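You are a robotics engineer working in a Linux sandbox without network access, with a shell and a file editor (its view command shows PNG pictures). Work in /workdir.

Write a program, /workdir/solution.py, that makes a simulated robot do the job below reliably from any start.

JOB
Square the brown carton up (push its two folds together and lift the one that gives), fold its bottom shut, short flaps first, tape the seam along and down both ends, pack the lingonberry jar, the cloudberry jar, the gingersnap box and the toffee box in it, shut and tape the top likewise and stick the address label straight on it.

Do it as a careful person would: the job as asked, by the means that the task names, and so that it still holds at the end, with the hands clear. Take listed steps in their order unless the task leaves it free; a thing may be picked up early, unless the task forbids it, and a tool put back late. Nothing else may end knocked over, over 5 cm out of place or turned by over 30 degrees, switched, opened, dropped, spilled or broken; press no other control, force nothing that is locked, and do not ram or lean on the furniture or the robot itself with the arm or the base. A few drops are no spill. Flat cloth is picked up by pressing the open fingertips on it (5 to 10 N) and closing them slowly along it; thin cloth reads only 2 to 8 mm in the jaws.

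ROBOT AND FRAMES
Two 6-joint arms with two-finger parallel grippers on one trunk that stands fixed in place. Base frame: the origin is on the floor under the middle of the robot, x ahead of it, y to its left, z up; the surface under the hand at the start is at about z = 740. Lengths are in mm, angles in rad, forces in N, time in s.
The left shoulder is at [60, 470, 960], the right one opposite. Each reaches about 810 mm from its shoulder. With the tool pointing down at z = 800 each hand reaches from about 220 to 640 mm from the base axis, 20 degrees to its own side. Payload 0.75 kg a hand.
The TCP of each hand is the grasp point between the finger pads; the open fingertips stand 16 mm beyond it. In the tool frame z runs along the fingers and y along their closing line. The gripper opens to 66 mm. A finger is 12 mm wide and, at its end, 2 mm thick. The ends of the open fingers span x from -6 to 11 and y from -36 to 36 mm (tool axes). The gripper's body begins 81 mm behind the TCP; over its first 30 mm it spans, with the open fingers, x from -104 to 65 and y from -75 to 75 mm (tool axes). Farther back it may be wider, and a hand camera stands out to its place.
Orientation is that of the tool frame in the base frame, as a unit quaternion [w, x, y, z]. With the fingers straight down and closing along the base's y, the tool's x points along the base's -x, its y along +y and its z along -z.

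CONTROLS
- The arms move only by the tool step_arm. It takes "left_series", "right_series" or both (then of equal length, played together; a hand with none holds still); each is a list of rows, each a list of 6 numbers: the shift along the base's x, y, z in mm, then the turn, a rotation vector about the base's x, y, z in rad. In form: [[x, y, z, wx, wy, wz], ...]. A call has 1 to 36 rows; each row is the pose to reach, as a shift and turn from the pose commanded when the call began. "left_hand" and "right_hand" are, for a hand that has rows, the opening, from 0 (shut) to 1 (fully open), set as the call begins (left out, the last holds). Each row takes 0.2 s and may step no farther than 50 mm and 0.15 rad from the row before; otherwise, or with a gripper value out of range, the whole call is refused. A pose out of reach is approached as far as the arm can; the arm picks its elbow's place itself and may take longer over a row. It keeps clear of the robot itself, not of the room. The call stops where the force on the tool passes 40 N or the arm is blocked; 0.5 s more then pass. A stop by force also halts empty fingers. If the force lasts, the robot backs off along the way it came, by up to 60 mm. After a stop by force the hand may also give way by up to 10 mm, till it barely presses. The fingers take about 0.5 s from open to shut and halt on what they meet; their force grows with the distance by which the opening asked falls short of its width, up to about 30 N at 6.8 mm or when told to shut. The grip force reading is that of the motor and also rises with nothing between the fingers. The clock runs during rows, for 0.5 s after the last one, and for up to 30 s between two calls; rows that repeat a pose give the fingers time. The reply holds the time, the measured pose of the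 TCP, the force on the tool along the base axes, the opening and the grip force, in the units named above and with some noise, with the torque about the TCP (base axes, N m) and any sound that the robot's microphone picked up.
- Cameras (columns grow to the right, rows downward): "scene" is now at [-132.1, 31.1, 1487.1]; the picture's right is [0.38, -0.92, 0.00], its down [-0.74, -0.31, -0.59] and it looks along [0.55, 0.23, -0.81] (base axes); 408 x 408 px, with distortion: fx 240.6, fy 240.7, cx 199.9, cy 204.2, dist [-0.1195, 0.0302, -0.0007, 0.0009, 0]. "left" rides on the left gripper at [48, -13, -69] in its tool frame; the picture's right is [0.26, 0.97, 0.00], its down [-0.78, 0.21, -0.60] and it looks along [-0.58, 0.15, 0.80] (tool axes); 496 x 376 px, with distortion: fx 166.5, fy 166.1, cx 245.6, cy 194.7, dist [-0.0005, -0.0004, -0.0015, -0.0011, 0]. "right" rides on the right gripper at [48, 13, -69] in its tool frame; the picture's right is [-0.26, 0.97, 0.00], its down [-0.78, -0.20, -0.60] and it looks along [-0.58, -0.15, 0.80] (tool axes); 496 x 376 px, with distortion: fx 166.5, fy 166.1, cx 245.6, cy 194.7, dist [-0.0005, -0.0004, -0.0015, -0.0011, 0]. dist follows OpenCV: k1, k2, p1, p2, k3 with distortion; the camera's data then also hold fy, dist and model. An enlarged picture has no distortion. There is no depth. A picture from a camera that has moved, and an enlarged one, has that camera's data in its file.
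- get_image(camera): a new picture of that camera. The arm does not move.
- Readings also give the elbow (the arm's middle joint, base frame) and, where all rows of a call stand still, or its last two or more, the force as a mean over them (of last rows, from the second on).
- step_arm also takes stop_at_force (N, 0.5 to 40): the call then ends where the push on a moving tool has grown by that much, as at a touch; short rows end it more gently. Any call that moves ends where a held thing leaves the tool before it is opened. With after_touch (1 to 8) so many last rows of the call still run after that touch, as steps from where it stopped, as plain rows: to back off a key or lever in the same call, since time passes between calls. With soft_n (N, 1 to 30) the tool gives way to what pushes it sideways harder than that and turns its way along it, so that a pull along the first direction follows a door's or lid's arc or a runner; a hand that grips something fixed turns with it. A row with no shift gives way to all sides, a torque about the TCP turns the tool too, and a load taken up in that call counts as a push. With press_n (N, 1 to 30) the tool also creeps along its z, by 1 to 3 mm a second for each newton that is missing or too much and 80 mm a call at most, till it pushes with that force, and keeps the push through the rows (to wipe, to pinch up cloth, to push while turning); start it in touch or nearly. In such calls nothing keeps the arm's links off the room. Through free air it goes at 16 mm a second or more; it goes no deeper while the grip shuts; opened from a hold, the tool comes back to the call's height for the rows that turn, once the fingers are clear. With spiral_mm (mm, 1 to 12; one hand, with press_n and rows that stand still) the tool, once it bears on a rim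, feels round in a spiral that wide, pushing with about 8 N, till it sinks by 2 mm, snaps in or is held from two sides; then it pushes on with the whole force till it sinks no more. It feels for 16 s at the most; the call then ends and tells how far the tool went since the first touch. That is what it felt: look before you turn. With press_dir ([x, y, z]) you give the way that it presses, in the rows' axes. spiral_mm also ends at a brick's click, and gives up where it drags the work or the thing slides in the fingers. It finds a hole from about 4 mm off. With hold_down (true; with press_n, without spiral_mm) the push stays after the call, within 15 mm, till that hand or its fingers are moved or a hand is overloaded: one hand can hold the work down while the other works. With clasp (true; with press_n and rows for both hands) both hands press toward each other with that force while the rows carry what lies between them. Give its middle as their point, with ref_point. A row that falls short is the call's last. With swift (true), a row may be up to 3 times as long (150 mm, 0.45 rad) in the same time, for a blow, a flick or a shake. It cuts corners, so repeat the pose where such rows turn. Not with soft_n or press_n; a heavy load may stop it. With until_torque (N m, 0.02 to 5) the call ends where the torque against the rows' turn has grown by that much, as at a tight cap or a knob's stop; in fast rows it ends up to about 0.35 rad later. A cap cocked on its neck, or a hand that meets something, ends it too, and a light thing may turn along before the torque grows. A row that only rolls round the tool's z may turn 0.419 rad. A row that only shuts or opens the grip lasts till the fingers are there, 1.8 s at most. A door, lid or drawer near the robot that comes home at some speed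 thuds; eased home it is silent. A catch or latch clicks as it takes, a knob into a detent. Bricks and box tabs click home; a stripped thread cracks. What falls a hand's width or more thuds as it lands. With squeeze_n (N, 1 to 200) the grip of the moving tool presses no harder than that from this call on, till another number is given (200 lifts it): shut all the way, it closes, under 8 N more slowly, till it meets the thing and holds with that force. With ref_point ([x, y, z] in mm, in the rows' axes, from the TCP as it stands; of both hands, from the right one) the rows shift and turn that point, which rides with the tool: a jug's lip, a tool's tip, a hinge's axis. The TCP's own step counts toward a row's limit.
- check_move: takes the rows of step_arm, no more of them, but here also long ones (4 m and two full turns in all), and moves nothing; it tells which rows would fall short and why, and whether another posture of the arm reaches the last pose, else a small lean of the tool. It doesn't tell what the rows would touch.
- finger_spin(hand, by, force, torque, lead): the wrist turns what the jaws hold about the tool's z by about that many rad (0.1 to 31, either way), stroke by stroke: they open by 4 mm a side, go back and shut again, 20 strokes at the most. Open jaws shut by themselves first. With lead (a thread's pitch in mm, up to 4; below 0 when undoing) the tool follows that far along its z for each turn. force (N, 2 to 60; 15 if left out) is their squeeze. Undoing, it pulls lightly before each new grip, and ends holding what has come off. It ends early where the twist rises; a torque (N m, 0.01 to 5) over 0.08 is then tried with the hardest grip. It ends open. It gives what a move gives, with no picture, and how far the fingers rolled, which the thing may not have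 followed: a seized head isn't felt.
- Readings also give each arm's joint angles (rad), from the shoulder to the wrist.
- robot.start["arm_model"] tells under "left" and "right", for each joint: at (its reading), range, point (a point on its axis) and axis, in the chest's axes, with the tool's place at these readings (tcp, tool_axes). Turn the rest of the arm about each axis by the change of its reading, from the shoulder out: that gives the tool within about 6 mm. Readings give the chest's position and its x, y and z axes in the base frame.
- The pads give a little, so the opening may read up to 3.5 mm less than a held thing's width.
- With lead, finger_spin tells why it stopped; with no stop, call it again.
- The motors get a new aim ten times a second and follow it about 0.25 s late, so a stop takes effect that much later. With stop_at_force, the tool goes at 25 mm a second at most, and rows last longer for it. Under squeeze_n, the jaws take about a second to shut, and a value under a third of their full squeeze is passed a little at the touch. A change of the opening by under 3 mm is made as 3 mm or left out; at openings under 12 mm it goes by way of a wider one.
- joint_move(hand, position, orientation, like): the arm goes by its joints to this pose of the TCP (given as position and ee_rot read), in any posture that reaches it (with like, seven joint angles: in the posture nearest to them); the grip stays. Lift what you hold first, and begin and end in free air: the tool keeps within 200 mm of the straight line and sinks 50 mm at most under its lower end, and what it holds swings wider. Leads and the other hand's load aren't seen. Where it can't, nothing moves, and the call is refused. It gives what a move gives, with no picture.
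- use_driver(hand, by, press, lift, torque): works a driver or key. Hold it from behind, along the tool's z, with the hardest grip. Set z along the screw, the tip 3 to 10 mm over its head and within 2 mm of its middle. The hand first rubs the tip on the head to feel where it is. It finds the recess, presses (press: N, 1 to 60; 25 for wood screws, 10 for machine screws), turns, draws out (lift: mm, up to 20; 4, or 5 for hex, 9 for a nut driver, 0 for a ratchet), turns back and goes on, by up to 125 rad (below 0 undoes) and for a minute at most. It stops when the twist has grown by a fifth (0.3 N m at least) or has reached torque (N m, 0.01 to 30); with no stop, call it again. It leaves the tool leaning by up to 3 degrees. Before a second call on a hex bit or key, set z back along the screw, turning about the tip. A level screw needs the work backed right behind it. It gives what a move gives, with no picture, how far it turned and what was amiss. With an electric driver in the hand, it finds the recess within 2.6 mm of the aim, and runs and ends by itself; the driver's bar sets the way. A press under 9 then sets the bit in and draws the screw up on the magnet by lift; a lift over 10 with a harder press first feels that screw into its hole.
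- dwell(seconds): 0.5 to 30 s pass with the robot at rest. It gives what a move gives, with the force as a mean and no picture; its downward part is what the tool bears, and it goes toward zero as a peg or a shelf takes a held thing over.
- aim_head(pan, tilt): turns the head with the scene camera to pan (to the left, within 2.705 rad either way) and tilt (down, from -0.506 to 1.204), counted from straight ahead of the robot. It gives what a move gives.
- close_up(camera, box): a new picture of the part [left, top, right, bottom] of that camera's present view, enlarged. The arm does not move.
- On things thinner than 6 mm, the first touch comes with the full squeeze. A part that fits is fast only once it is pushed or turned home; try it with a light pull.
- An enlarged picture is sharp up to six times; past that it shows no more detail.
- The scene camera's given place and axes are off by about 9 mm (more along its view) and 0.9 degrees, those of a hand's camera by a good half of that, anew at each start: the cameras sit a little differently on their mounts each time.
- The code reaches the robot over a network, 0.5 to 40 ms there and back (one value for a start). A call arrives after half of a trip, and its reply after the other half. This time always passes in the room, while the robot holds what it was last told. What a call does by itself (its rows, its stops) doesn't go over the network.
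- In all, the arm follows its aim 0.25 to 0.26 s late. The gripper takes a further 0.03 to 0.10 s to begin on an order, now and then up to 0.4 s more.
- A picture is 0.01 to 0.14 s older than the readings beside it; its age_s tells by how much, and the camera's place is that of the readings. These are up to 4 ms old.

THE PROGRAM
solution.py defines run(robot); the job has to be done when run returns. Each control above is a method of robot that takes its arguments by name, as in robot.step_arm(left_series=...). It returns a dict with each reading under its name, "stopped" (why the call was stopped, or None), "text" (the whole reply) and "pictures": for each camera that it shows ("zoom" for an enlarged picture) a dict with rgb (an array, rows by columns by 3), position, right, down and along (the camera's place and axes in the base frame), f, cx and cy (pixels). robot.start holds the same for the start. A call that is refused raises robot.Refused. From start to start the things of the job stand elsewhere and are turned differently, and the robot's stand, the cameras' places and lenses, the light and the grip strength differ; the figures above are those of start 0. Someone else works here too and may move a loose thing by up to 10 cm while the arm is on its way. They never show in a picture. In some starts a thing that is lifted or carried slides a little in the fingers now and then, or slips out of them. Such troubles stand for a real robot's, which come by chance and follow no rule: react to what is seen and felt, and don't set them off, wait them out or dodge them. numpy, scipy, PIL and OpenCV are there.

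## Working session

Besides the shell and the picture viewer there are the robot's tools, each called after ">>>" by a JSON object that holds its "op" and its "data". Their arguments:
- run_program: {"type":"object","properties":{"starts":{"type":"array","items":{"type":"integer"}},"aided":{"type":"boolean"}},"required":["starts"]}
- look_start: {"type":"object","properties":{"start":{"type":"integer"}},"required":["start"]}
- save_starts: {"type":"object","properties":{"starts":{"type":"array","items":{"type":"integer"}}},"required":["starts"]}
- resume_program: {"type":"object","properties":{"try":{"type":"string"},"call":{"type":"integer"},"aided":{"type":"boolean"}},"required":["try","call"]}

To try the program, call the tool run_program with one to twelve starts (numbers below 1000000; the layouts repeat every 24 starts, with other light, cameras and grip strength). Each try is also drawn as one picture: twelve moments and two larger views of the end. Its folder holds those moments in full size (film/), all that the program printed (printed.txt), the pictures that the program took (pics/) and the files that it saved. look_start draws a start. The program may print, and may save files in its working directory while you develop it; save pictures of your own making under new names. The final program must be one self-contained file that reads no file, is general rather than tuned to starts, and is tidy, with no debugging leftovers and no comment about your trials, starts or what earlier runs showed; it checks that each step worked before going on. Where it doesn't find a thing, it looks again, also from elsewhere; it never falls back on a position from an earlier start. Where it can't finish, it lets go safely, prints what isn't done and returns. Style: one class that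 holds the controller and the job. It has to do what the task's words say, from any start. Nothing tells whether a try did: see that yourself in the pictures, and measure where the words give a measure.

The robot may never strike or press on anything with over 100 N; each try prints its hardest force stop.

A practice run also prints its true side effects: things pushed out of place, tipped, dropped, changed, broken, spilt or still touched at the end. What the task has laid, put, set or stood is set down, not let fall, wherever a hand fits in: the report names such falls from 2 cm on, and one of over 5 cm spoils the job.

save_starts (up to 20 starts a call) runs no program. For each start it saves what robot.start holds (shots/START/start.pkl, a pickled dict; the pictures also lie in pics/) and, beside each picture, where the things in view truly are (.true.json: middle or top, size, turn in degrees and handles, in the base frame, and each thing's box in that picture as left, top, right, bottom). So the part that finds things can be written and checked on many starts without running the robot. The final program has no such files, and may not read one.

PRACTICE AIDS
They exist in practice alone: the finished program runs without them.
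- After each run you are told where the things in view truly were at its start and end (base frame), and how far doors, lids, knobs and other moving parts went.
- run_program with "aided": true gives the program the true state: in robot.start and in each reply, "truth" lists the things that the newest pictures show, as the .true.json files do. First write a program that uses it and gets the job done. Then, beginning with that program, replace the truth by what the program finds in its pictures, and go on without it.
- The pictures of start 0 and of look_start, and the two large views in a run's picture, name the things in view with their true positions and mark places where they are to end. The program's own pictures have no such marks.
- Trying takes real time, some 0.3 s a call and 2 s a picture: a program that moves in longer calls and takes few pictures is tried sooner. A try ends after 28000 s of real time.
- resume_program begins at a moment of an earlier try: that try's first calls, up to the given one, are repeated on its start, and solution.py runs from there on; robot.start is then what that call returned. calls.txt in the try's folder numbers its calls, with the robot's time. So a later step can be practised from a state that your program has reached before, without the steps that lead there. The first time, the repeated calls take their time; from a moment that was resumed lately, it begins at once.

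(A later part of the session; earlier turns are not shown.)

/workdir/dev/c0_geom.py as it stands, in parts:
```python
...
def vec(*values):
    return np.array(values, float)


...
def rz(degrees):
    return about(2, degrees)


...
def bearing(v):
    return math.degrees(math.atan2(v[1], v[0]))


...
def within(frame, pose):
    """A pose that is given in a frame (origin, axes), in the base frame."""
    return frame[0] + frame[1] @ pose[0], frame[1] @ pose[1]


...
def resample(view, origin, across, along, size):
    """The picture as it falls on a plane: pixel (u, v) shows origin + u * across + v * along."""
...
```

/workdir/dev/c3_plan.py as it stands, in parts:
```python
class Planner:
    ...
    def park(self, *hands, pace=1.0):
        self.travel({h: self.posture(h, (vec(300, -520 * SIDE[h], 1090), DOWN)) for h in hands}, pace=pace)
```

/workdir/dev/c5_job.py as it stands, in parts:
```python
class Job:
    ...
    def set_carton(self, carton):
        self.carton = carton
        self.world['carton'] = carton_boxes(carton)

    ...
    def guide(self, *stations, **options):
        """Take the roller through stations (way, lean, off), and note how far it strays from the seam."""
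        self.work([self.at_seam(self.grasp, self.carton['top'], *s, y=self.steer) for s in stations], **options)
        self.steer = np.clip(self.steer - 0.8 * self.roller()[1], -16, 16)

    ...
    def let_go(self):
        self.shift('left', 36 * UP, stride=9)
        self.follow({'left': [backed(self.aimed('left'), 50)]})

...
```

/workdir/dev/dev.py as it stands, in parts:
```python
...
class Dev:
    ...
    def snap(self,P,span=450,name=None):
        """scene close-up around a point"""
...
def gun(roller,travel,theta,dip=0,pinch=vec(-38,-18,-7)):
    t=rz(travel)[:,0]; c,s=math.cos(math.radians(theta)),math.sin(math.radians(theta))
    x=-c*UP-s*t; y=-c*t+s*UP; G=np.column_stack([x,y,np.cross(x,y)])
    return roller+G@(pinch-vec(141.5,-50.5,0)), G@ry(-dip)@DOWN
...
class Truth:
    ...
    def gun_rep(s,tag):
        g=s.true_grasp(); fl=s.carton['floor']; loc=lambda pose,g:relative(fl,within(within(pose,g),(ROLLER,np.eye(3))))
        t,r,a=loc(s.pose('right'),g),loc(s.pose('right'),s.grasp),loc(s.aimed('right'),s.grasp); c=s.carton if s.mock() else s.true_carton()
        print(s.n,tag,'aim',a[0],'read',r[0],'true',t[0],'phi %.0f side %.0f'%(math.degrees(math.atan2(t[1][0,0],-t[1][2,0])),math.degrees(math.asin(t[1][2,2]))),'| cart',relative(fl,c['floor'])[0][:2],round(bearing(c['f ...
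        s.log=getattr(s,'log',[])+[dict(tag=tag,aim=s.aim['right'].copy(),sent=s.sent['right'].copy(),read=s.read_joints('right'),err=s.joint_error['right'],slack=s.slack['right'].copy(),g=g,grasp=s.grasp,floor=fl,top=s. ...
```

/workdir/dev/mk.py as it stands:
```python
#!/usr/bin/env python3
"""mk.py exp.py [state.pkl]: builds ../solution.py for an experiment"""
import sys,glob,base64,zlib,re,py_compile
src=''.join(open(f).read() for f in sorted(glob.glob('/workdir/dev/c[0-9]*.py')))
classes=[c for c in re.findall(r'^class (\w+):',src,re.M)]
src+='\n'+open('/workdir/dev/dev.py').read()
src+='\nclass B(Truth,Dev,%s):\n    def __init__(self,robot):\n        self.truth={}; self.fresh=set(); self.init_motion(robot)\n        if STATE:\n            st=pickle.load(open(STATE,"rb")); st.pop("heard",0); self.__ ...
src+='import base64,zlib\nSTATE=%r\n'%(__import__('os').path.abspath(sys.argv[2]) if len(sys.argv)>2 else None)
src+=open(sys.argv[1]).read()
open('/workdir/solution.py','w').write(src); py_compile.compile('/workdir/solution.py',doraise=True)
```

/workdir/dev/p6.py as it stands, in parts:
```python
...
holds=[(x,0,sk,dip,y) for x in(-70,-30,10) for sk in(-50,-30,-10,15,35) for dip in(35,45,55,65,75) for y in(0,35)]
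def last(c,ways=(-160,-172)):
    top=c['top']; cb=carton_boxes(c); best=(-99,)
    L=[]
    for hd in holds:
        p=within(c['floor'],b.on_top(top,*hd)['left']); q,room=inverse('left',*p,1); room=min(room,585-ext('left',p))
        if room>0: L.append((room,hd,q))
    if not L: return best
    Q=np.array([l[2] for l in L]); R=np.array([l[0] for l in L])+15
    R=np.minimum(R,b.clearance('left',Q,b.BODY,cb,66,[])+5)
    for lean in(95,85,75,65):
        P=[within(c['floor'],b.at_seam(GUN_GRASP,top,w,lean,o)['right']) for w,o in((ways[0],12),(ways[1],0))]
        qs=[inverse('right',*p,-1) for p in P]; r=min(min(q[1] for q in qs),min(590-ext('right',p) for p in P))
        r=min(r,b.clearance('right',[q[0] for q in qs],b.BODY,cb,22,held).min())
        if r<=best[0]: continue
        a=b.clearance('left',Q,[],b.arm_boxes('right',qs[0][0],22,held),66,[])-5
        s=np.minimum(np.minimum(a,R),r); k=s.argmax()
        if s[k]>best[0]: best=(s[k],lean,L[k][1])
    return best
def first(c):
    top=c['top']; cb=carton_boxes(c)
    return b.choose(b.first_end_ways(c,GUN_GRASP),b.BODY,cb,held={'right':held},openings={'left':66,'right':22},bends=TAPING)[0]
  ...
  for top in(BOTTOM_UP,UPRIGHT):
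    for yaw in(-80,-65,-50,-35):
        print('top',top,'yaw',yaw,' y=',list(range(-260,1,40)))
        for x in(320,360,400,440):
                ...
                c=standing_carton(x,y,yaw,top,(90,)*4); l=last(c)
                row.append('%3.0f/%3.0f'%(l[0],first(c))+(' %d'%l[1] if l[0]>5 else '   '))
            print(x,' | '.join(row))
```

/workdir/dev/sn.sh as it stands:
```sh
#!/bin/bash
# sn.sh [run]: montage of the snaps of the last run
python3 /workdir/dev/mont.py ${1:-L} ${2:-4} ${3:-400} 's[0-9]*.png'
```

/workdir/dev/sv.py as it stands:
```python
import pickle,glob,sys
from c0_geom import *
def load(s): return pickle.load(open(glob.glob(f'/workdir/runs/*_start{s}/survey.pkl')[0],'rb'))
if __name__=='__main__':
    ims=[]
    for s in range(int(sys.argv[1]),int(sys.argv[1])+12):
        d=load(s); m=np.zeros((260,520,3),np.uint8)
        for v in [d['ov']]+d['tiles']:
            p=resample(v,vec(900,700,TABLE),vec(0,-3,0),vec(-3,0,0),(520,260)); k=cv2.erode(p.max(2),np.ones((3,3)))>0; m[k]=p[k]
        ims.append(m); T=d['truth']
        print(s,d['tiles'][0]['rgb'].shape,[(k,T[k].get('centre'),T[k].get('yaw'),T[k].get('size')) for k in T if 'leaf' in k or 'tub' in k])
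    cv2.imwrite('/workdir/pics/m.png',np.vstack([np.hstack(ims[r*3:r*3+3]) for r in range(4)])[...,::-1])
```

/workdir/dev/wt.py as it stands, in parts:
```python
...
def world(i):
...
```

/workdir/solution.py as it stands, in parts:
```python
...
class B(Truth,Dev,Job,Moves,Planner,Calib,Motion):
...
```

```bash
cd /workdir/dev; python3 - <<'E'
from wt import *
for i in range(24):
    b=world(i); T=b.T; c=b.c0
    lf=b.world['leaflet'][0]
    print(i,'cart',c['centre'][:2],c['yaw'],'board',T['preserve board']['centre'][:2],T['preserve board']['yaw'],'label',T['address label']['centre'][:2],T['address label']['yaw'],'gun',b.gun[0][:2],round(bearing(b.gun[1][:,0])),'leaf',lf[0][:2].round(),round(bearing(lf[1][:,0])))
E
```

```text
0 cart [310.0, -20.0] -90.0 board [273.0, 386.0] -98.0 label [434.0, 280.0] -90.0 gun [ 330. -360.] 5 leaf [596. -40.] -90
1 cart [383.0, -115.0] -77.0 board [336.0, 253.0] 110.0 label [506.0, 215.0] -88.0 gun [ 395. -445.] 16 leaf [ 677. -235.] -85
2 cart [416.0, -94.0] -120.0 board [339.0, 226.0] -95.0 label [508.0, 156.0] -106.0 gun [ 416. -450.] 2 leaf [701. -58.] -81
3 cart [407.0, -109.0] -109.0 board [345.0, 166.0] -89.0 label [518.0, 107.0] -86.0 gun [ 432. -458.] 12 leaf [ 764. -163.] -82
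4 cart [468.0, 2.0] -96.0 board [343.0, 313.0] -86.0 label [507.0, 249.0] -78.0 gun [ 404. -357.] 1 leaf [ 685. -153.] -84
5 cart [440.0, -160.0] -99.0 board [390.0, 273.0] -86.0 label [534.0, 130.0] -90.0 gun [ 430. -510.] 5 leaf [ 689. -160.] -90
6 cart [388.0, -152.0] -80.0 board [340.0, 136.0] -87.0 label [517.0, 141.0] -111.0 gun [ 453. -546.] 10 leaf [ 730. -169.] -97
7 cart [352.0, -208.0] -103.0 board [314.0, 81.0] -94.0 label [467.0, 62.0] -88.0 gun [ 380. -584.] 9 leaf [ 663. -212.] -82
8 cart [442.0, -133.0] -89.0 board [366.0, 206.0] 87.0 label [518.0, 76.0] -84.0 gun [ 427. -540.] -9 leaf [ 727. -219.] -104
9 cart [360.0, -170.0] -90.0 board [333.0, 135.0] 88.0 label [484.0, 130.0] -90.0 gun [ 380. -510.] 5 leaf [ 682. -159.] -91
10 cart [390.0, -224.0] -64.0 board [306.0, 93.0] -93.0 label [458.0, 92.0] -87.0 gun [ 428. -595.] 5 leaf [ 663. -129.] -79
11 cart [335.0, -137.0] -113.0 board [271.0, 134.0] -89.0 label [427.0, 140.0] -93.0 gun [ 378. -433.] 12 leaf [605. -65.] -97
12 cart [307.0, -50.0] -79.0 board [280.0, 388.0] 83.0 label [446.0, 340.0] -113.0 gun [ 340. -376.] 15 leaf [603. -28.] -102
13 cart [348.0, -205.0] -83.0 board [342.0, 57.0] 94.0 label [504.0, 106.0] -87.0 gun [ 383. -573.] 12 leaf [ 675. -267.] -79
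14 cart [413.0, -78.0] -80.0 board [364.0, 239.0] -87.0 label [529.0, 271.0] -111.0 gun [ 402. -419.] 0 leaf [755. -48.] -99
15 cart [337.0, -141.0] -82.0 board [353.0, 151.0] -84.0 label [519.0, 170.0] -92.0 gun [ 410. -475.] -2 leaf [ 632. -152.] -83
16 cart [347.0, -224.0] -119.0 board [286.0, 55.0] -89.0 label [474.0, 16.0] -78.0 gun [ 370. -685.] 8 leaf [ 667. -274.] -94
17 cart [320.0, -175.0] -73.0 board [286.0, 139.0] -87.0 label [446.0, 111.0] -115.0 gun [ 356. -565.] 19 leaf [ 631. -154.] -88
18 cart [403.0, -3.0] -100.0 board [330.0, 292.0] -89.0 label [515.0, 246.0] -110.0 gun [ 488. -362.] -4 leaf [730.  10.] -83
19 cart [380.0, 26.0] -79.0 board [278.0, 304.0] -88.0 label [467.0, 262.0] -111.0 gun [ 380. -440.] 4 leaf [662. -14.] -98
20 cart [438.0, -160.0] -75.0 board [389.0, 137.0] -93.0 label [537.0, 179.0] -87.0 gun [ 461. -491.] 1 leaf [ 709. -201.] -91
21 cart [487.0, -205.0] -75.0 board [435.0, 114.0] -97.0 label [592.0, 36.0] -81.0 gun [ 488. -536.] 6 leaf [ 788. -268.] -90
22 cart [380.0, -128.0] -105.0 board [309.0, 171.0] -76.0 label [520.0, 124.0] -119.0 gun [ 410. -552.] -9 leaf [ 671. -223.] -98
23 cart [467.0, -70.0] -73.0 board [337.0, 289.0] -89.0 label [497.0, 199.0] -103.0 gun [ 483. -407.] -4 leaf [731. -30.] -95
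```

```bash
cd /workdir/dev; ls ../runs | tr '\n' ' ' | cut -c1-1500; echo; python3 - <<'E'
from sv import *
import glob
ims=[]
for s in (104,96,98):
    d=load(s); T=d['truth']; g=T['blue tape gun']; C=vec(*g['centre']); R=rz(g['yaw'])
    v=d['tiles'][2]
    p=resample(v,C+R@vec(-170,90,0),R@vec(.4,0,0),R@vec(0,-.4,0),(850,450))
    for x in range(-150,170,50): cv2.line(p,(int((x+170)/.4),0),(int((x+170)/.4),12),(0,255,0))
    cv2.circle(p,(int((141.5+170)/.4),int((90+50.5)/.4)),30,(0,255,0),1)
    ims.append(p)
cv2.imwrite('/workdir/pics/m.png',np.vstack(ims[:2])[...,::-1])
E
ls ../pics | head -80 | tr '\n' ' '
```

```text
002_start1 004_start0 005_start14 006_start14 007_start20 007_start8 008_start8 008_start9 009_start8 010_start8 011_start8 012_start8 013_start8 014_start8 015_start8 016_start8 017_start8 018_start8 019_start8 020_start8 021_start8 022_start8 023_start8 024_start8 025_start8 026_start8 027_start8 028_start8 029_start8 030_start8 031_start8 032_start8 033_start8 034_start8 035_start8 036_start8 037_start8 038_start8 039_start8 040_start8 041_start8 042_start8 043_start8 044_start8 045_start8 046_start8 047_start100 047_start101 047_start102 047_start103 047_start104 047_start105 047_start106 047_start107 047_start96 047_start97 047_start98 047_start99 048_start108 048_start109 048_start110 048_start111 048_start112 048_start113 048_start114 048_start115 048_start116 048_start117 048_start118 048_start119 049_start8 050_start8 051_start8 052_start8 

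m.png mos.png 
```

View /workdir/pics/m.png

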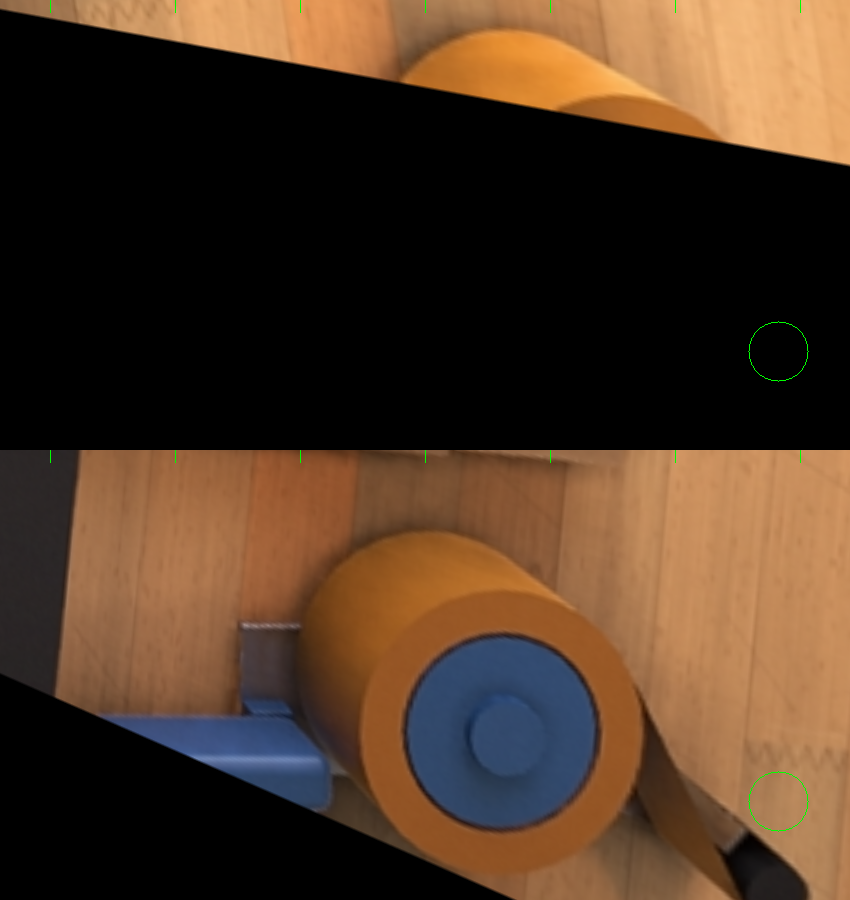

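```bash
cd /workdir/dev; cp ../runs/052_start8/mid.pkl mid52.pkl; cat > e37.py <<'E'
def run(robot):
    b=B(robot); top=b.carton['top']; W=lambda *p:within(b.carton['floor'],(vec(*p),np.eye(3)))[0]
    b.let_go(); b.set_carton({**b.carton, 'upper': np.full(4, 90.0)}); b.park('left')
    way=25; lean=0
    for new in (-30,-42,-54,-66,30,45,60,75):
        b.guide((way,lean,10),stride=8); way-=12; lean=new
        b.guide((way,lean,12),stride=12)
        for off in (0,-5,-10):
            b.guide((way,lean,off),stride=4,rest=1)
        b.gun_rep('lean %d'%lean)
        if new in(-54,60): b.snap(W(way,0,top+40),260,'lean%d'%lean)
E
python3 mk.py e37.py mid52.pkl && python3 mock.py 8; grep -n "^13[01]" ../runs/052_start8/calls.txt | cut -c1-150; head -3 ../runs/052_start8/calls.txt | cut -c1-150;  tail -2 ../runs/052_start8/calls.txt | cut -c1-150
```

```text
 mock ok, 60 s
130:130 240.0 s close_up
131:131 241.3 s step_arm
1 3.5 s step_arm
2 4.7 s aim_head
3 4.7 s get_image
155 274.2 s step_arm
156 274.2 s get_image
```

>>> {"op": "resume_program", "data": {"try": "052_start8", "call": 130, "aided": true}}

```text
start 8: the program ran to its end; ended at 302 s after 53 calls; force stops 0; side effects: parcel gun is still touched; picture: runs/053_start8/film.png
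truly, at the start (base frame, mm): brown carton middle [442.0, -133.0, 742.0], turned -89.0 degrees; lingonberry jar middle [321.0, 153.0, 781.0], turned 87.0 degrees; brown carton inside top [398.0, -134.0, 813.0], turned -89.0 degrees; cloudberry jar middle [327.0, 263.0, 781.0], turned 87.0 degrees; gingersnap box middle [408.0, 148.0, 768.0], turned 87.0 degrees; toffee box middle [414.0, 258.0, 765.0], turned 87.0 degrees; address label middle [518.0, 76.0, 815.0], turned -84.0 degrees; preserve board middle [366.0, 206.0, 744.0], turned 87.0 degrees; label feeder middle [544.0, 79.0, 777.0], turned -84.0 degrees; brown carton left bottom flap middle [360.0, -105.0, 748.0], turned to 0.0 degrees (shut 90.0, open 0.0); brown carton front bottom flap middle [356.0, -135.0, 742.0], turned to 0.0 degrees (shut 90.0, open 0.0); brown carton back bottom flap middle [359.0, -275.0, 751.0], turned to 0.0 degrees (shut 90.0, open 0.0); brown carton left wall middle [442.0, -103.0, 748.0], turned to 2.0 degrees (shut 90.0, open 0.0); brown carton back wall middle [445.0, -273.0, 751.0], turned to 178.0 degrees (shut 90.0, open 0.0); brown carton left top flap middle [524.0, -102.0, 748.0], turned to 0.0 degrees (shut 90.0, open 0.0); brown carton front top flap middle [529.0, -132.0, 742.0], turned to 0.0 degrees (shut 90.0, open 0.0)
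truly, at the end (base frame, mm): brown carton middle [290.0, -82.0, 861.0], turned -80.0 degrees; lingonberry jar middle [321.0, 153.0, 781.0], turned 87.0 degrees; brown carton inside top [361.0, -70.0, 906.0], turned -80.0 degrees; cloudberry jar middle [327.0, 263.0, 781.0], turned 87.0 degrees; gingersnap box middle [408.0, 148.0, 768.0], turned 87.0 degrees; toffee box middle [414.0, 258.0, 765.0], turned 87.0 degrees; address label middle [518.0, 76.0, 815.0], turned -84.0 degrees; blue tape gun middle [352.0, 57.0, 1007.0], turned -85.0 degrees; brown carton left bottom flap middle [350.0, -4.0, 906.0], turned to 92.9 degrees (shut 90.0, open 0.0); brown carton left wall middle [343.0, 31.0, 861.0], turned to 90.6 degrees (shut 90.0, open 0.0); brown carton back bottom flap middle [396.0, -62.0, 912.0], turned to 90.5 degrees (shut 90.0, open 0.0); brown carton front bottom flap middle [325.0, -76.0, 912.0], turned to 90.5 degrees (shut 90.0, open 0.0); brown carton back wall middle [431.0, -56.0, 861.0], turned to 89.4 degrees (shut 90.0, open 0.0); brown carton right bottom flap middle [371.0, -134.0, 906.0], turned to 94.0 degrees (shut 90.0, open 0.0); preserve board middle [366.0, 206.0, 744.0], turned 87.0 degrees; label feeder middle [544.0, 79.0, 777.0], turned -84.0 degrees
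truly, parts that move: brown carton left bottom flap turns from 90 (shut) to 0 (open) degrees: 0 at the start, 0 to 92.9 on the way, 92.9 at the end; brown carton front bottom flap turns from 90 (shut) to 0 (open) degrees: 0 at the start, 0 to 90.6 on the way, 90.5 at the end; brown carton back bottom flap turns from 90 (shut) to 0 (open) degrees: 0 at the start, 0 to 90.5 on the way, 90.5 at the end; brown carton left wall turns from 90 (shut) to 0 (open) degrees: 2 at the start, 2 to 90.7 on the way, 90.6 at the end; brown carton back wall turns from 90 (shut) to 0 (open) degrees: 178 at the start, 89.3 to 178 on the way, 89.4 at the end; brown carton left top flap turns from 90 (shut) to 0 (open) degrees: 0 at the start, 0 to 0 on the way, 0 at the end; brown carton front top flap turns from 90 (shut) to 0 (open) degrees: 0 at the start, 0 to 7.8 on the way, 0.2 at the end; brown carton right bottom flap turns from 90 (shut) to 0 (open) degrees: 94 at the start, 94 to 94 on the way, 94 at the end
  >> 138 heard: rip
139 lean -30 aim [ 13.   -4.1 177. ] read [  9.7   1.1 186.6] true [  7.5  -0.5 186.3] phi -32 side 0 | cart [-1.   0.2] -81 90 [90.5 90.5]
145 lean -42 aim [  1.   -4.9 177. ] read [  1.6   4.4 190.2] true [ -0.5  -0.4 190.5] phi -44 side -0 | cart [-1.   0.2] -81 90 [90.5 90.5]
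151 lean -54 aim [-11. -16. 177.] read [ -7.7   2.6 217. ] true [ -8.9 -13.5 220. ] phi -59 side -2 | cart [-5.  -6.3] -81 90 [90.6 90.5]
158 lean -66 aim [-23.  -11.8 177. ] read [-19.9   1.1 216. ] true [-22.  -15.  250.7] phi -83 side -2 | cart [-50.3  -9.5] -80 90 [90.6 90.4]
  >> 160 heard: rip, rip
  >> 161 heard: rip
164 lean 30 aim [-35.   -4.6 177. ] read [-34.4   0.  189.9] true [-37.   -4.5 184.9] phi 29 side 1 | cart [-67.   -6.8] -80 90 [90.5 90.5]
170 lean 45 aim [-47.   -2.8 177. ] read [-43.7   1.2 188.9] true [-44.7  -3.8 185.3] phi 46 side 1 | cart [-67.   -6.8] -80 90 [90.5 90.5]
  >> 175 heard: rip
176 lean 60 aim [-59.   -1.4 177. ] read [-56.6   1.5 188.8] true [-56.6  -2.9 184.9] phi 61 side 1 | cart [-67.   -6.8] -80 90 [90.5 90.5]
  >> 182 heard: rip
183 lean 75 aim [-71.   -0.8 177. ] read [-69.3   0.8 187.8] true [-67.5  -2.9 184.1] phi 76 side -0 | cart [-67.   -6.8] -80 90 [90.5 90.5]
```

```bash
cd /workdir/dev; sed -i 's/for lean in(95,85,75,65):/for lean in(85,75,65,56,48,40):/; s/ways=(-160,-172)/ways=(-158,-170)/' p6.py; python3 - <<'E'
import re
s=open('p6.py').read()
s=s.replace("row.append('%3.0f/%3.0f'%(l[0],first(c))+(' %d'%l[1] if l[0]>5 else '   '))","row.append('%3.0f'%(l[0])+(' %d %3d %3d %2d %2d'%(l[1],l[2][0],*l[2][2:]) if l[0]>5 else ' '*17))").replace("range(-260,1,40)","range(-260,-50,40)").replace("(-80,-65,-50,-35)","(-80,-65,-50)")
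open('p6.py','w').write(s)
E
python3 p6.py; dev/sn.sh 2>/dev/null; ./sn.sh L 2 500
```

```text
top 175.0 yaw -80  y= [-260, -220, -180, -140, -100, -60]
320  -2                  |   5                  |  23 75  10  15 45  0 |  20 65  10 -10 45 35 |   1                  |  -5                 
360 -15                  |  10 85 -30  35 35  0 |  18 85 -30  35 45  0 |  10 65  10  15 45  0 |  -4                  |  -8                 
400 -21                  |   5                  |  15 85 -30  15 45 35 |   2                  |  -8                  | -14                 
440 -99                  | -15                  |   9 85 -30  35 35  0 |  -3                  | -12                  | -23                 
top 175.0 yaw -65  y= [-260, -220, -180, -140, -100, -60]
320  -3                  |   6 75  10 -10 35 35 |  22 75  10 -10 45  0 |  28 65  10 -30 45 35 |  39 65  10 -30 55 35 |  27 56  10 -30 65 35
360 -10                  |   0                  |   9 75  10 -10 35 35 |  26 75  10 -10 45  0 |  30 65  10  15 55 35 |  28 56  10  15 65 35
400 -10                  |   1                  |   5                  |  22 75  10  15 45  0 |  29 75  10 -10 45  0 |  16 56  10 -30 55  0
440 -99                  | -10                  |   6 85 -30 -10 35 35 |  24 85 -30  35 45  0 |  27 75  10 -10 45  0 |  13 56  10 -10 55  0
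top 175.0 yaw -50  y= [-260, -220, -180, -140, -100, -60]
320   0                  |  18 75 -30 -50 35 35 |  28 65  10 -30 45 35 |  33 65  10 -50 45 35 |  40 65  10 -50 55 35 |  41 65  10 -50 65  0
360  -1                  |   2                  |  18 75 -30 -50 35 35 |  28 65  10 -30 45  0 |  40 65  10 -30 55 35 |  44 65  10 -10 65 35
400 -10                  |   0                  |  16 75 -30 -50 35 35 |  26 75  10 -10 45 35 |  29 65  10 -10 55 35 |  40 65  10 -30 55 35
440 -10                  |  -9                  |   2                  |  18 75 -30 -50 35 35 |  27 75  10 -10 45  0 |  30 65  10  15 55 35
top 108.0 yaw -80  y= [-260, -220, -180, -140, -100, -60]
320 -14                  |  -4                  |   5                  |  13 56  10 -10 55  0 |  14 48  10  15 65 35 |  -0                 
360 -21                  |   1                  |  10 65  10  15 45  0 |  11 56  10  15 55  0 |   6 48  10  15 65  0 |  -4                 
400 -24                  |  -0                  |   1                  |   2                  |   1                  | -10                 
440 -99                  | -11                  |   1                  |  -5                  |  -9                  | -27                 
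top 108.0 yaw -65  y= [-260, -220, -180, -140, -100, -60]
320 -14                  | -11                  |   5 56  10 -10 45 35 |  13 56  10 -50 35 35 |  19 48  10 -30 65 35 |  30 48  10  15 75 35
360 -18                  | -12                  |   1                  |  13 56  10 -10 55  0 |  13 56  10 -50 35 35 |  24 48  10 -30 65 35
400 -21                  | -13                  |  -1                  |   5 56  10 -10 45 35 |  16 56  10  15 55 35 |  18 56  10 -30 55 35
440 -99                  | -21                  |   1                  |   1                  |  21 65  10  35 45  0 |  14 56  10 -30 55  0
top 108.0 yaw -50  y= [-260, -220, -180, -140, -100, -60]
320 -12                  |   1                  |  13 48  10 -50 35 35 |  13 48  10 -50 45 35 |  18 48  10 -30 65 35 |  21 40  10 -30 75 35
360 -12                  |  -3                  |  10 56  10 -30 45 35 |  13 48  10 -50 45 35 |  21 48  10 -30 65 35 |  24 48  10 -30 65 35
400 -25                  | -12                  |   1                  |  10 56  10 -30 45 35 |  13 48  10 -50 45 35 |  24 48  10 -30 65 35
440 -27                  | -14                  |  -7                  |   5 56  10 -10 45 35 |  14 56  10 -10 55 35 |  18 56  10 -50 35 35
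(1000, 500) 2
```

View /workdir/pics/m.png

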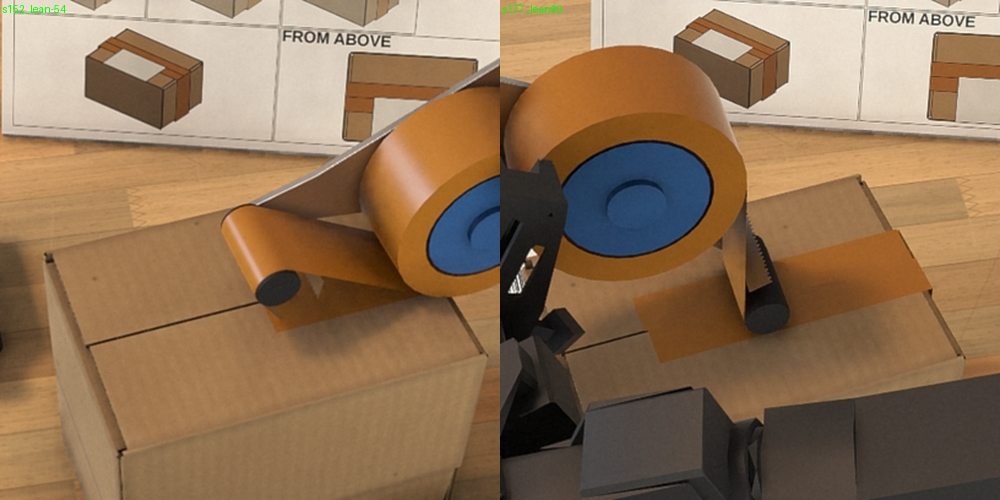

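```bash
cd /workdir/dev; for f in e11 e13 e30; do echo "--- $f"; cat $f.py; done; grep -l drag e*.py; for r in 016 024; do echo "--- $r"; cut -c1-170 ../runs/${r}_start8/printed.txt | head -40; done
```

```text
--- e11
def run(robot):
    b=B(robot); b.picture('scene'); W,yaw=cframe(b)
    cs=lambda t:(math.cos(math.radians(t)),math.sin(math.radians(t)))
    L=lambda x,z,dl:at(W(x-17*cs(dl)[1],0,z),tool(yaw,dl),(11,0,16))
    Rr=lambda x,z:at(W(x,0,z),tool(yaw+180,55),(-6,0,16))
    C=lambda t,i:Rr(100+140*cs(t)[0]-i,4+140*cs(t)[1])
    def ang(tag):
        b.picture('scene'); print(b.n,tag,'t',b.truth['left wall']['now'],b.truth['carton']['tilt'],'lag',b.lag('left'),b.lag('right'))
    b.swing_to({'left':L(-112,100,62),'right':Rr(252,100)},{'left':66,'right':66})
    b.follow({'left':[L(-110,12,62)],'right':[Rr(250,20)]})
    b.follow({'left':[L(-110,0,62),L(-97,0,62)],'right':[Rr(248,9),Rr(243,9)]},stride=6); b.show(*HANDS)
    b.follow({'right':[C(2,5),C(10,6)]},stride=3)
    for i in (18,22,26,30,34):
        ok=b.follow({'right':[C(10,i)]},stride=3,rest=2); ang(i)
        if b.truth['left wall']['now']>5 or not ok: break
    T=np.linspace(15,80,16)
    b.follow({'right':[C(t,np.interp(t,[10,35,60],[i,7,2])) for t in T],'left':[L(-97-np.interp(t,[45,88],[0,5]),1,np.interp(t,[30,80],[62,35])) for t in T]},stride=12); ang('80')
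    b.dump('t80')
    def back(t): 
        b.follow({'right':[C(u,2) for u in np.arange(t,20,-8)]+[C(20,-10)]},stride=15); ang('rel')
    def up(t):
        u0=b.truth['left wall']['now']
        b.follow({'right':[C(u0,-15)]+[C(u,3) for u in np.linspace(u0,t,10)]},stride=12); ang('up')
    def rel(): b.follow({'right':[(b.aimed('right')[0]+rz(yaw)@vec(150,0,0),b.aimed('right')[1])]},stride=15); ang('rel')
    rel(); up(80); rel(); up(80); b.call('dwell',seconds=20); ang('held'); rel()
    up(92); b.snap(W(0,0,50),520,'t92'); rel()
    up(105); b.snap(W(0,0,50),520,'t105'); rel(); b.snap(W(0,0,50),520,'rel')
    b.dump('rel')
--- e13
def run(robot):
    b=B(robot); O=vec(395,-168,TABLE); yaw=-88; W=lambda x,y,z:O+rz(yaw)@vec(x,y,z)
    cs=lambda t:vec(math.cos(math.radians(t)),0,math.sin(math.radians(t)))
    def P(t,al,s2,dl,dr,i=3):
        Bp=vec(100,0,4); u=cs(t-al); n=cs(t-al+90)
        l=Bp+200*cs(180-al)+11*u+(3.5-i)*n; r=Bp+s2*u-(3.5-i-3.5)*n
        return at(W(*l),tool(yaw,dl),(-6,0,16)),at(W(*r),tool(yaw+180,dr),(-6,0,16))
    def go(L,**k):
        return b.follow({'left':[x[0] for x in L],'right':[x[1] for x in L]},**k)
    def ang(tag):
        b.picture('scene'); print(b.n,tag,'t',b.truth['left wall']['now'],b.truth['carton']['tilt'],'lag',b.lag('left'),b.lag('right'))
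    def Q(t): return P(t,np.interp(t,[110,150],[0,32]),np.interp(t,[115,135],[140,130]),np.interp(t,[112,150],[35,15]),55)
    for t in (90,100,110,120,130,140,148):
        ok=go([Q(t-5),Q(t)],stride=6); ang(t)
        if t in(120,148): b.snap(W(0,0,90),560,'t%d'%t)
        if not ok: break
    for u in np.arange(t-15,80,-15):
        go([Q(u)],stride=8); ang(u)
    b.follow({'left':[(b.aimed('left')[0]+vec(0,25,30),b.aimed('left')[1])],'right':[(b.aimed('right')[0]+vec(0,-40,20),b.aimed('right')[1])]}); ang('rel')
    b.snap(W(0,0,50),520,'rel'); b.call('dwell',seconds=30); ang('later'); b.dump('sq')
--- e30
def run(robot):
    b=B(robot); b.picture('scene'); W,yaw=sframe(b); Y=rz(yaw)
    c0=vec(0,-50,146)
    def H(r,i,lift=0,dy=0,dip=2):
        low=min((rx(-r)@(vec(0,y,z)-c0))[2] for y in(-73.5,73.5) for z in(0,175))
        c=vec(0,c0[1]+dy,-low+lift)
        return {h:at(W(*(c+vec(s*(103.5-i),0,0))),Y@tool(0 if s<0 else 180,dip,s*(r-60)),(0,0,16)) for h,s in(('left',-1),('right',1))}
    Q=lambda L:{h:[x[h] for x in L] for h in HANDS}
    def rep(tag,snap=False):
        if snap: b.snap(W(0,60,120),620,tag)
        else: b.picture('scene')
        T=b.truth; print(b.n,tag,T['carton']['centre'],T['carton']['yaw'],T['carton']['tilt'],'lag',Y.T@b.lag('left'),Y.T@b.lag('right'),'F',(Y.T@b.reading['left_ft_force'])[0],(Y.T@b.reading['right_ft_force'])[0])
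    assert np.allclose(Y@rx(-30)@Y.T@H(0,0,dip=0)['left'][1],H(30,0,dip=0)['left'][1]) and np.allclose(Y@rx(-30)@Y.T@H(0,0,dip=0)['right'][1],H(30,0,dip=0)['right'][1])
    seq=lambda i:[H(r,i,10,190*r/90) for r in np.linspace(0,90,13)]
    b.swing_to(Q([H(0,-35,30),H(0,-10)]+seq(5)),{'left':26,'right':26},pace=.6); b.follow(Q([H(0,-30),H(0,-8)]),stride=10); b.settle(*HANDS)
    for i in (2,4,6,8):
        b.follow(Q([H(0,i)]),stride=2,rest=2); rep('clasp%d'%i)
        if (Y.T@(b.lag('left')-b.lag('right')))[0]>9: break
    S=seq(i)
    b.follow(Q(S[:1]),stride=4); rep('lift')
    b.follow(Q(S[:7]),stride=10); rep('r45',1)
    b.follow(Q(S[7:]),stride=10); rep('r90',1)
    b.follow(Q([H(90,i,0,190)]),stride=4); rep('down')
    b.follow(Q([H(90,-20,0,190),H(90,-40,80,190)]),stride=8); rep('off',1); b.cs(); b.dump('lying')
e5.py
--- 016
5  r p [ 445.9 -210.   770.7] lag [-2.6 -0.4 -8.9] rot [-0.2  0.5  0. ] F [ 0. -3. 18.] w 65.9 0.0
6  r p [ 401.9 -244.9  771.4] lag [-8.6 -5.6 -9.6] rot [-1.3  1.8  0.6] F [14.  8.  5.] w 65.5 0.1
9  13s ([395.0, -168.0, 742.0], -88.0, 0) baBF=0 baTF=0 baW=178 frBF=0 frTF=0 leBF=0 leTF=0 leW=2
saved drag at call 9
STOP 11 stopped in row 6 (right hand): the force on the tool passed its limit at 40 N (the readings are from after the stop); the commanded pose is now the measured one
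STOP 12 stopped in row 7 (right hand): the force on the tool passed its limit at 44 N (the readings are from after the stop); the commanded pose is now the measured one
12  l p [394.8 -46.6 777.8] lag [0. 0. 0.] rot [0. 0. 0.] F [-1.  1. -1.] w 65.9 0.0
12  r p [ 416.3 -418.2  811.3] lag [0. 0. 0.] rot [0. 0. 0.] F [ 1. -0.  2.] w 65.9 0.1
13  22s ([395.0, -168.0, 742.0], -88.0, 0) baBF=0 baTF=0 baW=178 frBF=0 frTF=0 leBF=0 leTF=0 leW=2
14  l p [394.7 -46.5 777.7] lag [ 0.1 -0.1  0.1] rot [-0.1  0.1  0.1] F [-0.  1.  0.] w 65.9 0.1
14  r p [ 404.5 -379.5  820.2] lag [-2.2  1.6 -2.5] rot [0.  0.6 0.1] F [ 9. -3. -8.] w 65.9 0.1
15  26s ([395.0, -168.0, 742.0], -88.0, 0) baBF=0 baTF=0 baW=178 frBF=0 frTF=0 leBF=0 leTF=0 leW=2
16  l p [394.5 -46.2 776.5] lag [ 0.3 -0.4  1.4] rot [-0.1 -0.   0.1] F [-1.  1. -1.] w 65.9 0.1
16  r p [ 403.  -339.2  870.9] lag [-2.1  1.6 -3. ] rot [0.4 0.7 0.1] F [10. -3. -7.] w 65.9 0.0
17  29s ([395.0, -168.0, 742.0], -88.0, 0) baBF=0 baTF=0 baW=178 frBF=0 frTF=0 leBF=0 leTF=0 leW=2
18  l p [394.5 -46.2 776.5] lag [ 0.3 -0.4  1.4] rot [-0.1 -0.   0.1] F [-1.  0. -0.] w 65.9 0.0
18  r p [ 400.2 -261.   894.8] lag [-2.   2.5 -3. ] rot [ 0.3  0.7 -0.2] F [-1. -0. -6.] w 65.9 0.1
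19  32s ([395.0, -168.0, 742.0], -88.0, 0) baBF=0 baTF=0 baW=178 frBF=0 frTF=0 leBF=0 leTF=0 leW=2
20  l p [394.5 -46.2 776.5] lag [ 0.3 -0.4  1.4] rot [-0.1 -0.   0.1] F [-0.  0.  1.] w 65.9 0.1
20  r p [ 401.1 -259.4  876.5] lag [-3.   0.9 -5.9] rot [ 0.3  0.9 -0.2] F [ 3. -0.  4.] w 65.9 0.1
21  33s ([395.0, -168.0, 742.0], -88.0, 0) baBF=0 baTF=0 baW=178 frBF=0 frTF=0 leBF=0 leTF=0 leW=2
22  l p [394.5 -46.2 776.5] lag [ 0.3 -0.4  1.4] rot [-0.1 -0.   0.1] F [-1.  1.  0.] w 65.9 0.0
22  r p [ 400.1 -259.5  874.2] lag [-1.9  1.  -4.7] rot [ 0.3  0.6 -0.2] F [ 0. -1.  6.] w 65.9 0.1
saved sq at call 22
24  36s ([395.0, -168.0, 742.0], -88.0, 0) baBF=0 baTF=0 baW=178 frBF=0 frTF=0 leBF=0 leTF=0 leW=2
25  r p [ 398.7 -221.   872.9] lag [-1.9  2.1 -4.4] rot [ 0.1  1.  -0.5] F [-10.  -5.   2.] w 65.9 0.0
26  39s ([395.0, -168.0, 742.0], -88.0, 0) baBF=0 baTF=0 baW=178 frBF=0 frTF=0 leBF=0 leTF=0 leW=2
27  r p [ 396.6 -174.5  850.9] lag [-1.4  1.8 -5.5] rot [ 0.1  0.9 -0.4] F [-10.  -7.   2.] w 65.9 0.2
28  41s ([395.0, -168.0, 742.0], -88.0, 0) baBF=0 baTF=0 baW=178 frBF=0 frTF=0 leBF=0 leTF=0 leW=2
29  r p [ 400.6 -240.   875. ] lag [-3.2  1.1 -3.9] rot [ 0.5  0.9 -0.5] F [12.  5. -4.] w 65.9 0.0
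30  44s ([395.0, -168.0, 742.0], -88.0, 0) baBF=0 baTF=0 baW=178 frBF=0 frTF=0 leBF=0 leTF=0 leW=2
32  45s ([395.0, -168.0, 742.0], -88.0, 0) baBF=0 baTF=0 baW=178 frBF=0 frTF=0 leBF=0 leW=2
saved rel at call 32
--- 024
20 90 t 90.5 2 lag [-4.9 -3.3  1.3] [-1.6  0.3 -4. ]
22 100 t 101.4 2 lag [-4.2 -2.1  0.7] [-1.6 -1.9 -5.6]
24 110 t 112.6 2 lag [-3.6 -1.   0.2] [-1.7 -1.  -1.8]
26 120 t 118.1 7 lag [ 0.5 -2.3  9.2] [-2.8  1.4 -1. ]
29 130 t 128.5 16 lag [-1.5 -3.4  7.7] [-1.3  1.4  0.6]
31 140 t 135.0 22 lag [-2.8 -5.6 12.4] [-2.8  4.5  0.3]
33 148 t 135.0 26 lag [ -7.  -13.4  18.8] [-6.9 13.7  0.6]
36 133 t 131.8 19 lag [-2.3 -3.5  5.1] [-1.7  2.7  4. ]
38 118 t 118.9 8 lag [-0.4 -1.5  3. ] [-0.1  0.4  3.6]
40 103 t 105.7 2 lag [-1.  -0.4  0.8] [-0.9  0.1  3. ]
42 88 t 90.5 2 lag [-2.1 -1.8  1.1] [-0.8 -0.3  3. ]
44 rel t 86.4 0 lag [1.  0.4 3.7] [-0.  -0.2  4. ]
47 later t 86.4 0 lag [-0.7 -0.5 -1.9] [-1.8  1.3 -1.7]
saved sq at call 47
```

```bash
cd /workdir/runs; for r in $(grep -l "clasp2\|clasp4" */printed.txt); do echo "--- $r"; cut -c1-170 $r | head -16; done; for r in $(grep -l " 18 t " */printed.txt); do echo "--- $r"; cut -c1-150 $r | head -22; done; cat ../dev/e5.py | head -14
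```

```text
--- 021_start8/printed.txt
13  l p [392.7 -56.9 759.5] lag [-1.6 -1.3 -0.3] rot [ 0.   0.2 -0.2] F [-11.  16.   6.] w 65.9 0.0
13  r p [ 407.  -426.4  760.2] lag [-3.   1.5 -1.5] rot [ 0.1  0.4 -0.2] F [ 6. -2.  1.] w 65.9 0.0
16 18 t 8.2 1 lag [-5.7 -3.8 -0.1] [-2.1 11.2  2.7]
18 80 t 77.9 2 lag [-5.  -3.   0.7] [-1.1  4.  -1.8]
saved t80 at call 18
20 rel t 26.2 0 lag [-5.1 -2.8  0.5] [-0.  -0.9  2.1]
22 up t 26.4 0 lag [-4.7 -2.7  0.3] [0.9 0.8 3.4]
24 rel t 26.4 0 lag [-4.7 -2.7  0.3] [-1.   0.   1.1]
26 up t 26.5 0 lag [-4.5 -3.   1.5] [0.1 1.3 2.8]
28 held t 26.5 0 lag [-4.1 -2.9  1.4] [-4.  -0.9 -2.1]
30 rel t 26.5 0 lag [-4.1 -2.9  1.4] [-1.   0.3  1.6]
32 up t 26.5 0 lag [-4.1 -2.9  1.4] [0.6 1.5 1.4]
35 rel t 26.5 0 lag [-4.1 -2.9  1.4] [-0.1  0.2  1.8]
37 up t 26.5 0 lag [-4.1 -2.9  1.4] [0.1 1.2 1.8]
40 rel t 26.5 0 lag [-4.1 -2.9  1.4] [-0.3 -0.9  0.7]
saved rel at call 41
--- 026_start8/printed.txt
55 pre [390.0, -168.0, 742.0] -88.0 0 t 86.4 lag [-0.9 -0.5 -0.4] [-0.3  0.4 -0. ] d 256.9
57 0 [390.0, -168.0, 742.0] -88.0 0 t 83.2 lag [-0.5 -0.   0.4] [1.1 1.4 0.3] d 241.5
59 -4 [396.0, -169.0, 742.0] -83.0 0 t 84.7 lag [-1.9 -1.6  1.7] [0.2 3.4 0.1] d 237.0
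61 -8 [392.0, -174.0, 759.0] -86.0 10 t 77.5 lag [-3.3 -3.1  2.7] [-1.   4.8  0.3] d 231.9
63 -11 [398.0, -171.0, 771.0] -82.0 17 t 67.1 lag [-1.4 -1.3  1.5] [0.4 2.5 0.1] d 221.9
65 0 [397.0, -170.0, 773.0] -83.0 18 t 65.9 lag [-0.4 -1.   3.2] [-0.   1.7  1.6] d 220.8
saved st at call 66
tcp=lambda tip,R:(tip-14*R[:,2],R)
def run(robot):
    b=B(robot); b.park(*HANDS); b.call('aim_head',pan=-0.15,tilt=0.85)
    b.picture('scene')
    c=b.truth['carton']; O=vec(*c['centre'][:2],TABLE); Rc=rz(c['yaw']); yaw=c['yaw']
    W=lambda x,y,z:O+Rc@vec(x,y,z)
    R=tool(yaw+180,80)
    b.swing_to({'right':tcp(W(75,0,60),R)},{'right':66}); b.move('right',*tcp(W(75,0,16),R)); b.show('right')
    b.play({'right':[b.aim['right']]*3},press_n=5,press_dir=[0,0,-1]); b.show('right')
    b.shift('right',vec(-80,-10,0),stride=10,press_n=5,press_dir=[0,0,-1]); b.show('right')
    b.shift('right',vec(0,0,100)); b.show('right')
    b.snap(W(70,0,50),520,'drag'); b.cs()
    c=b.truth['carton']; O=vec(*c['centre'][:2],TABLE); Rc=rz(c['yaw']); yaw=c['yaw']
    RL=tool(yaw,75); RR=tool(yaw+180,60)
```

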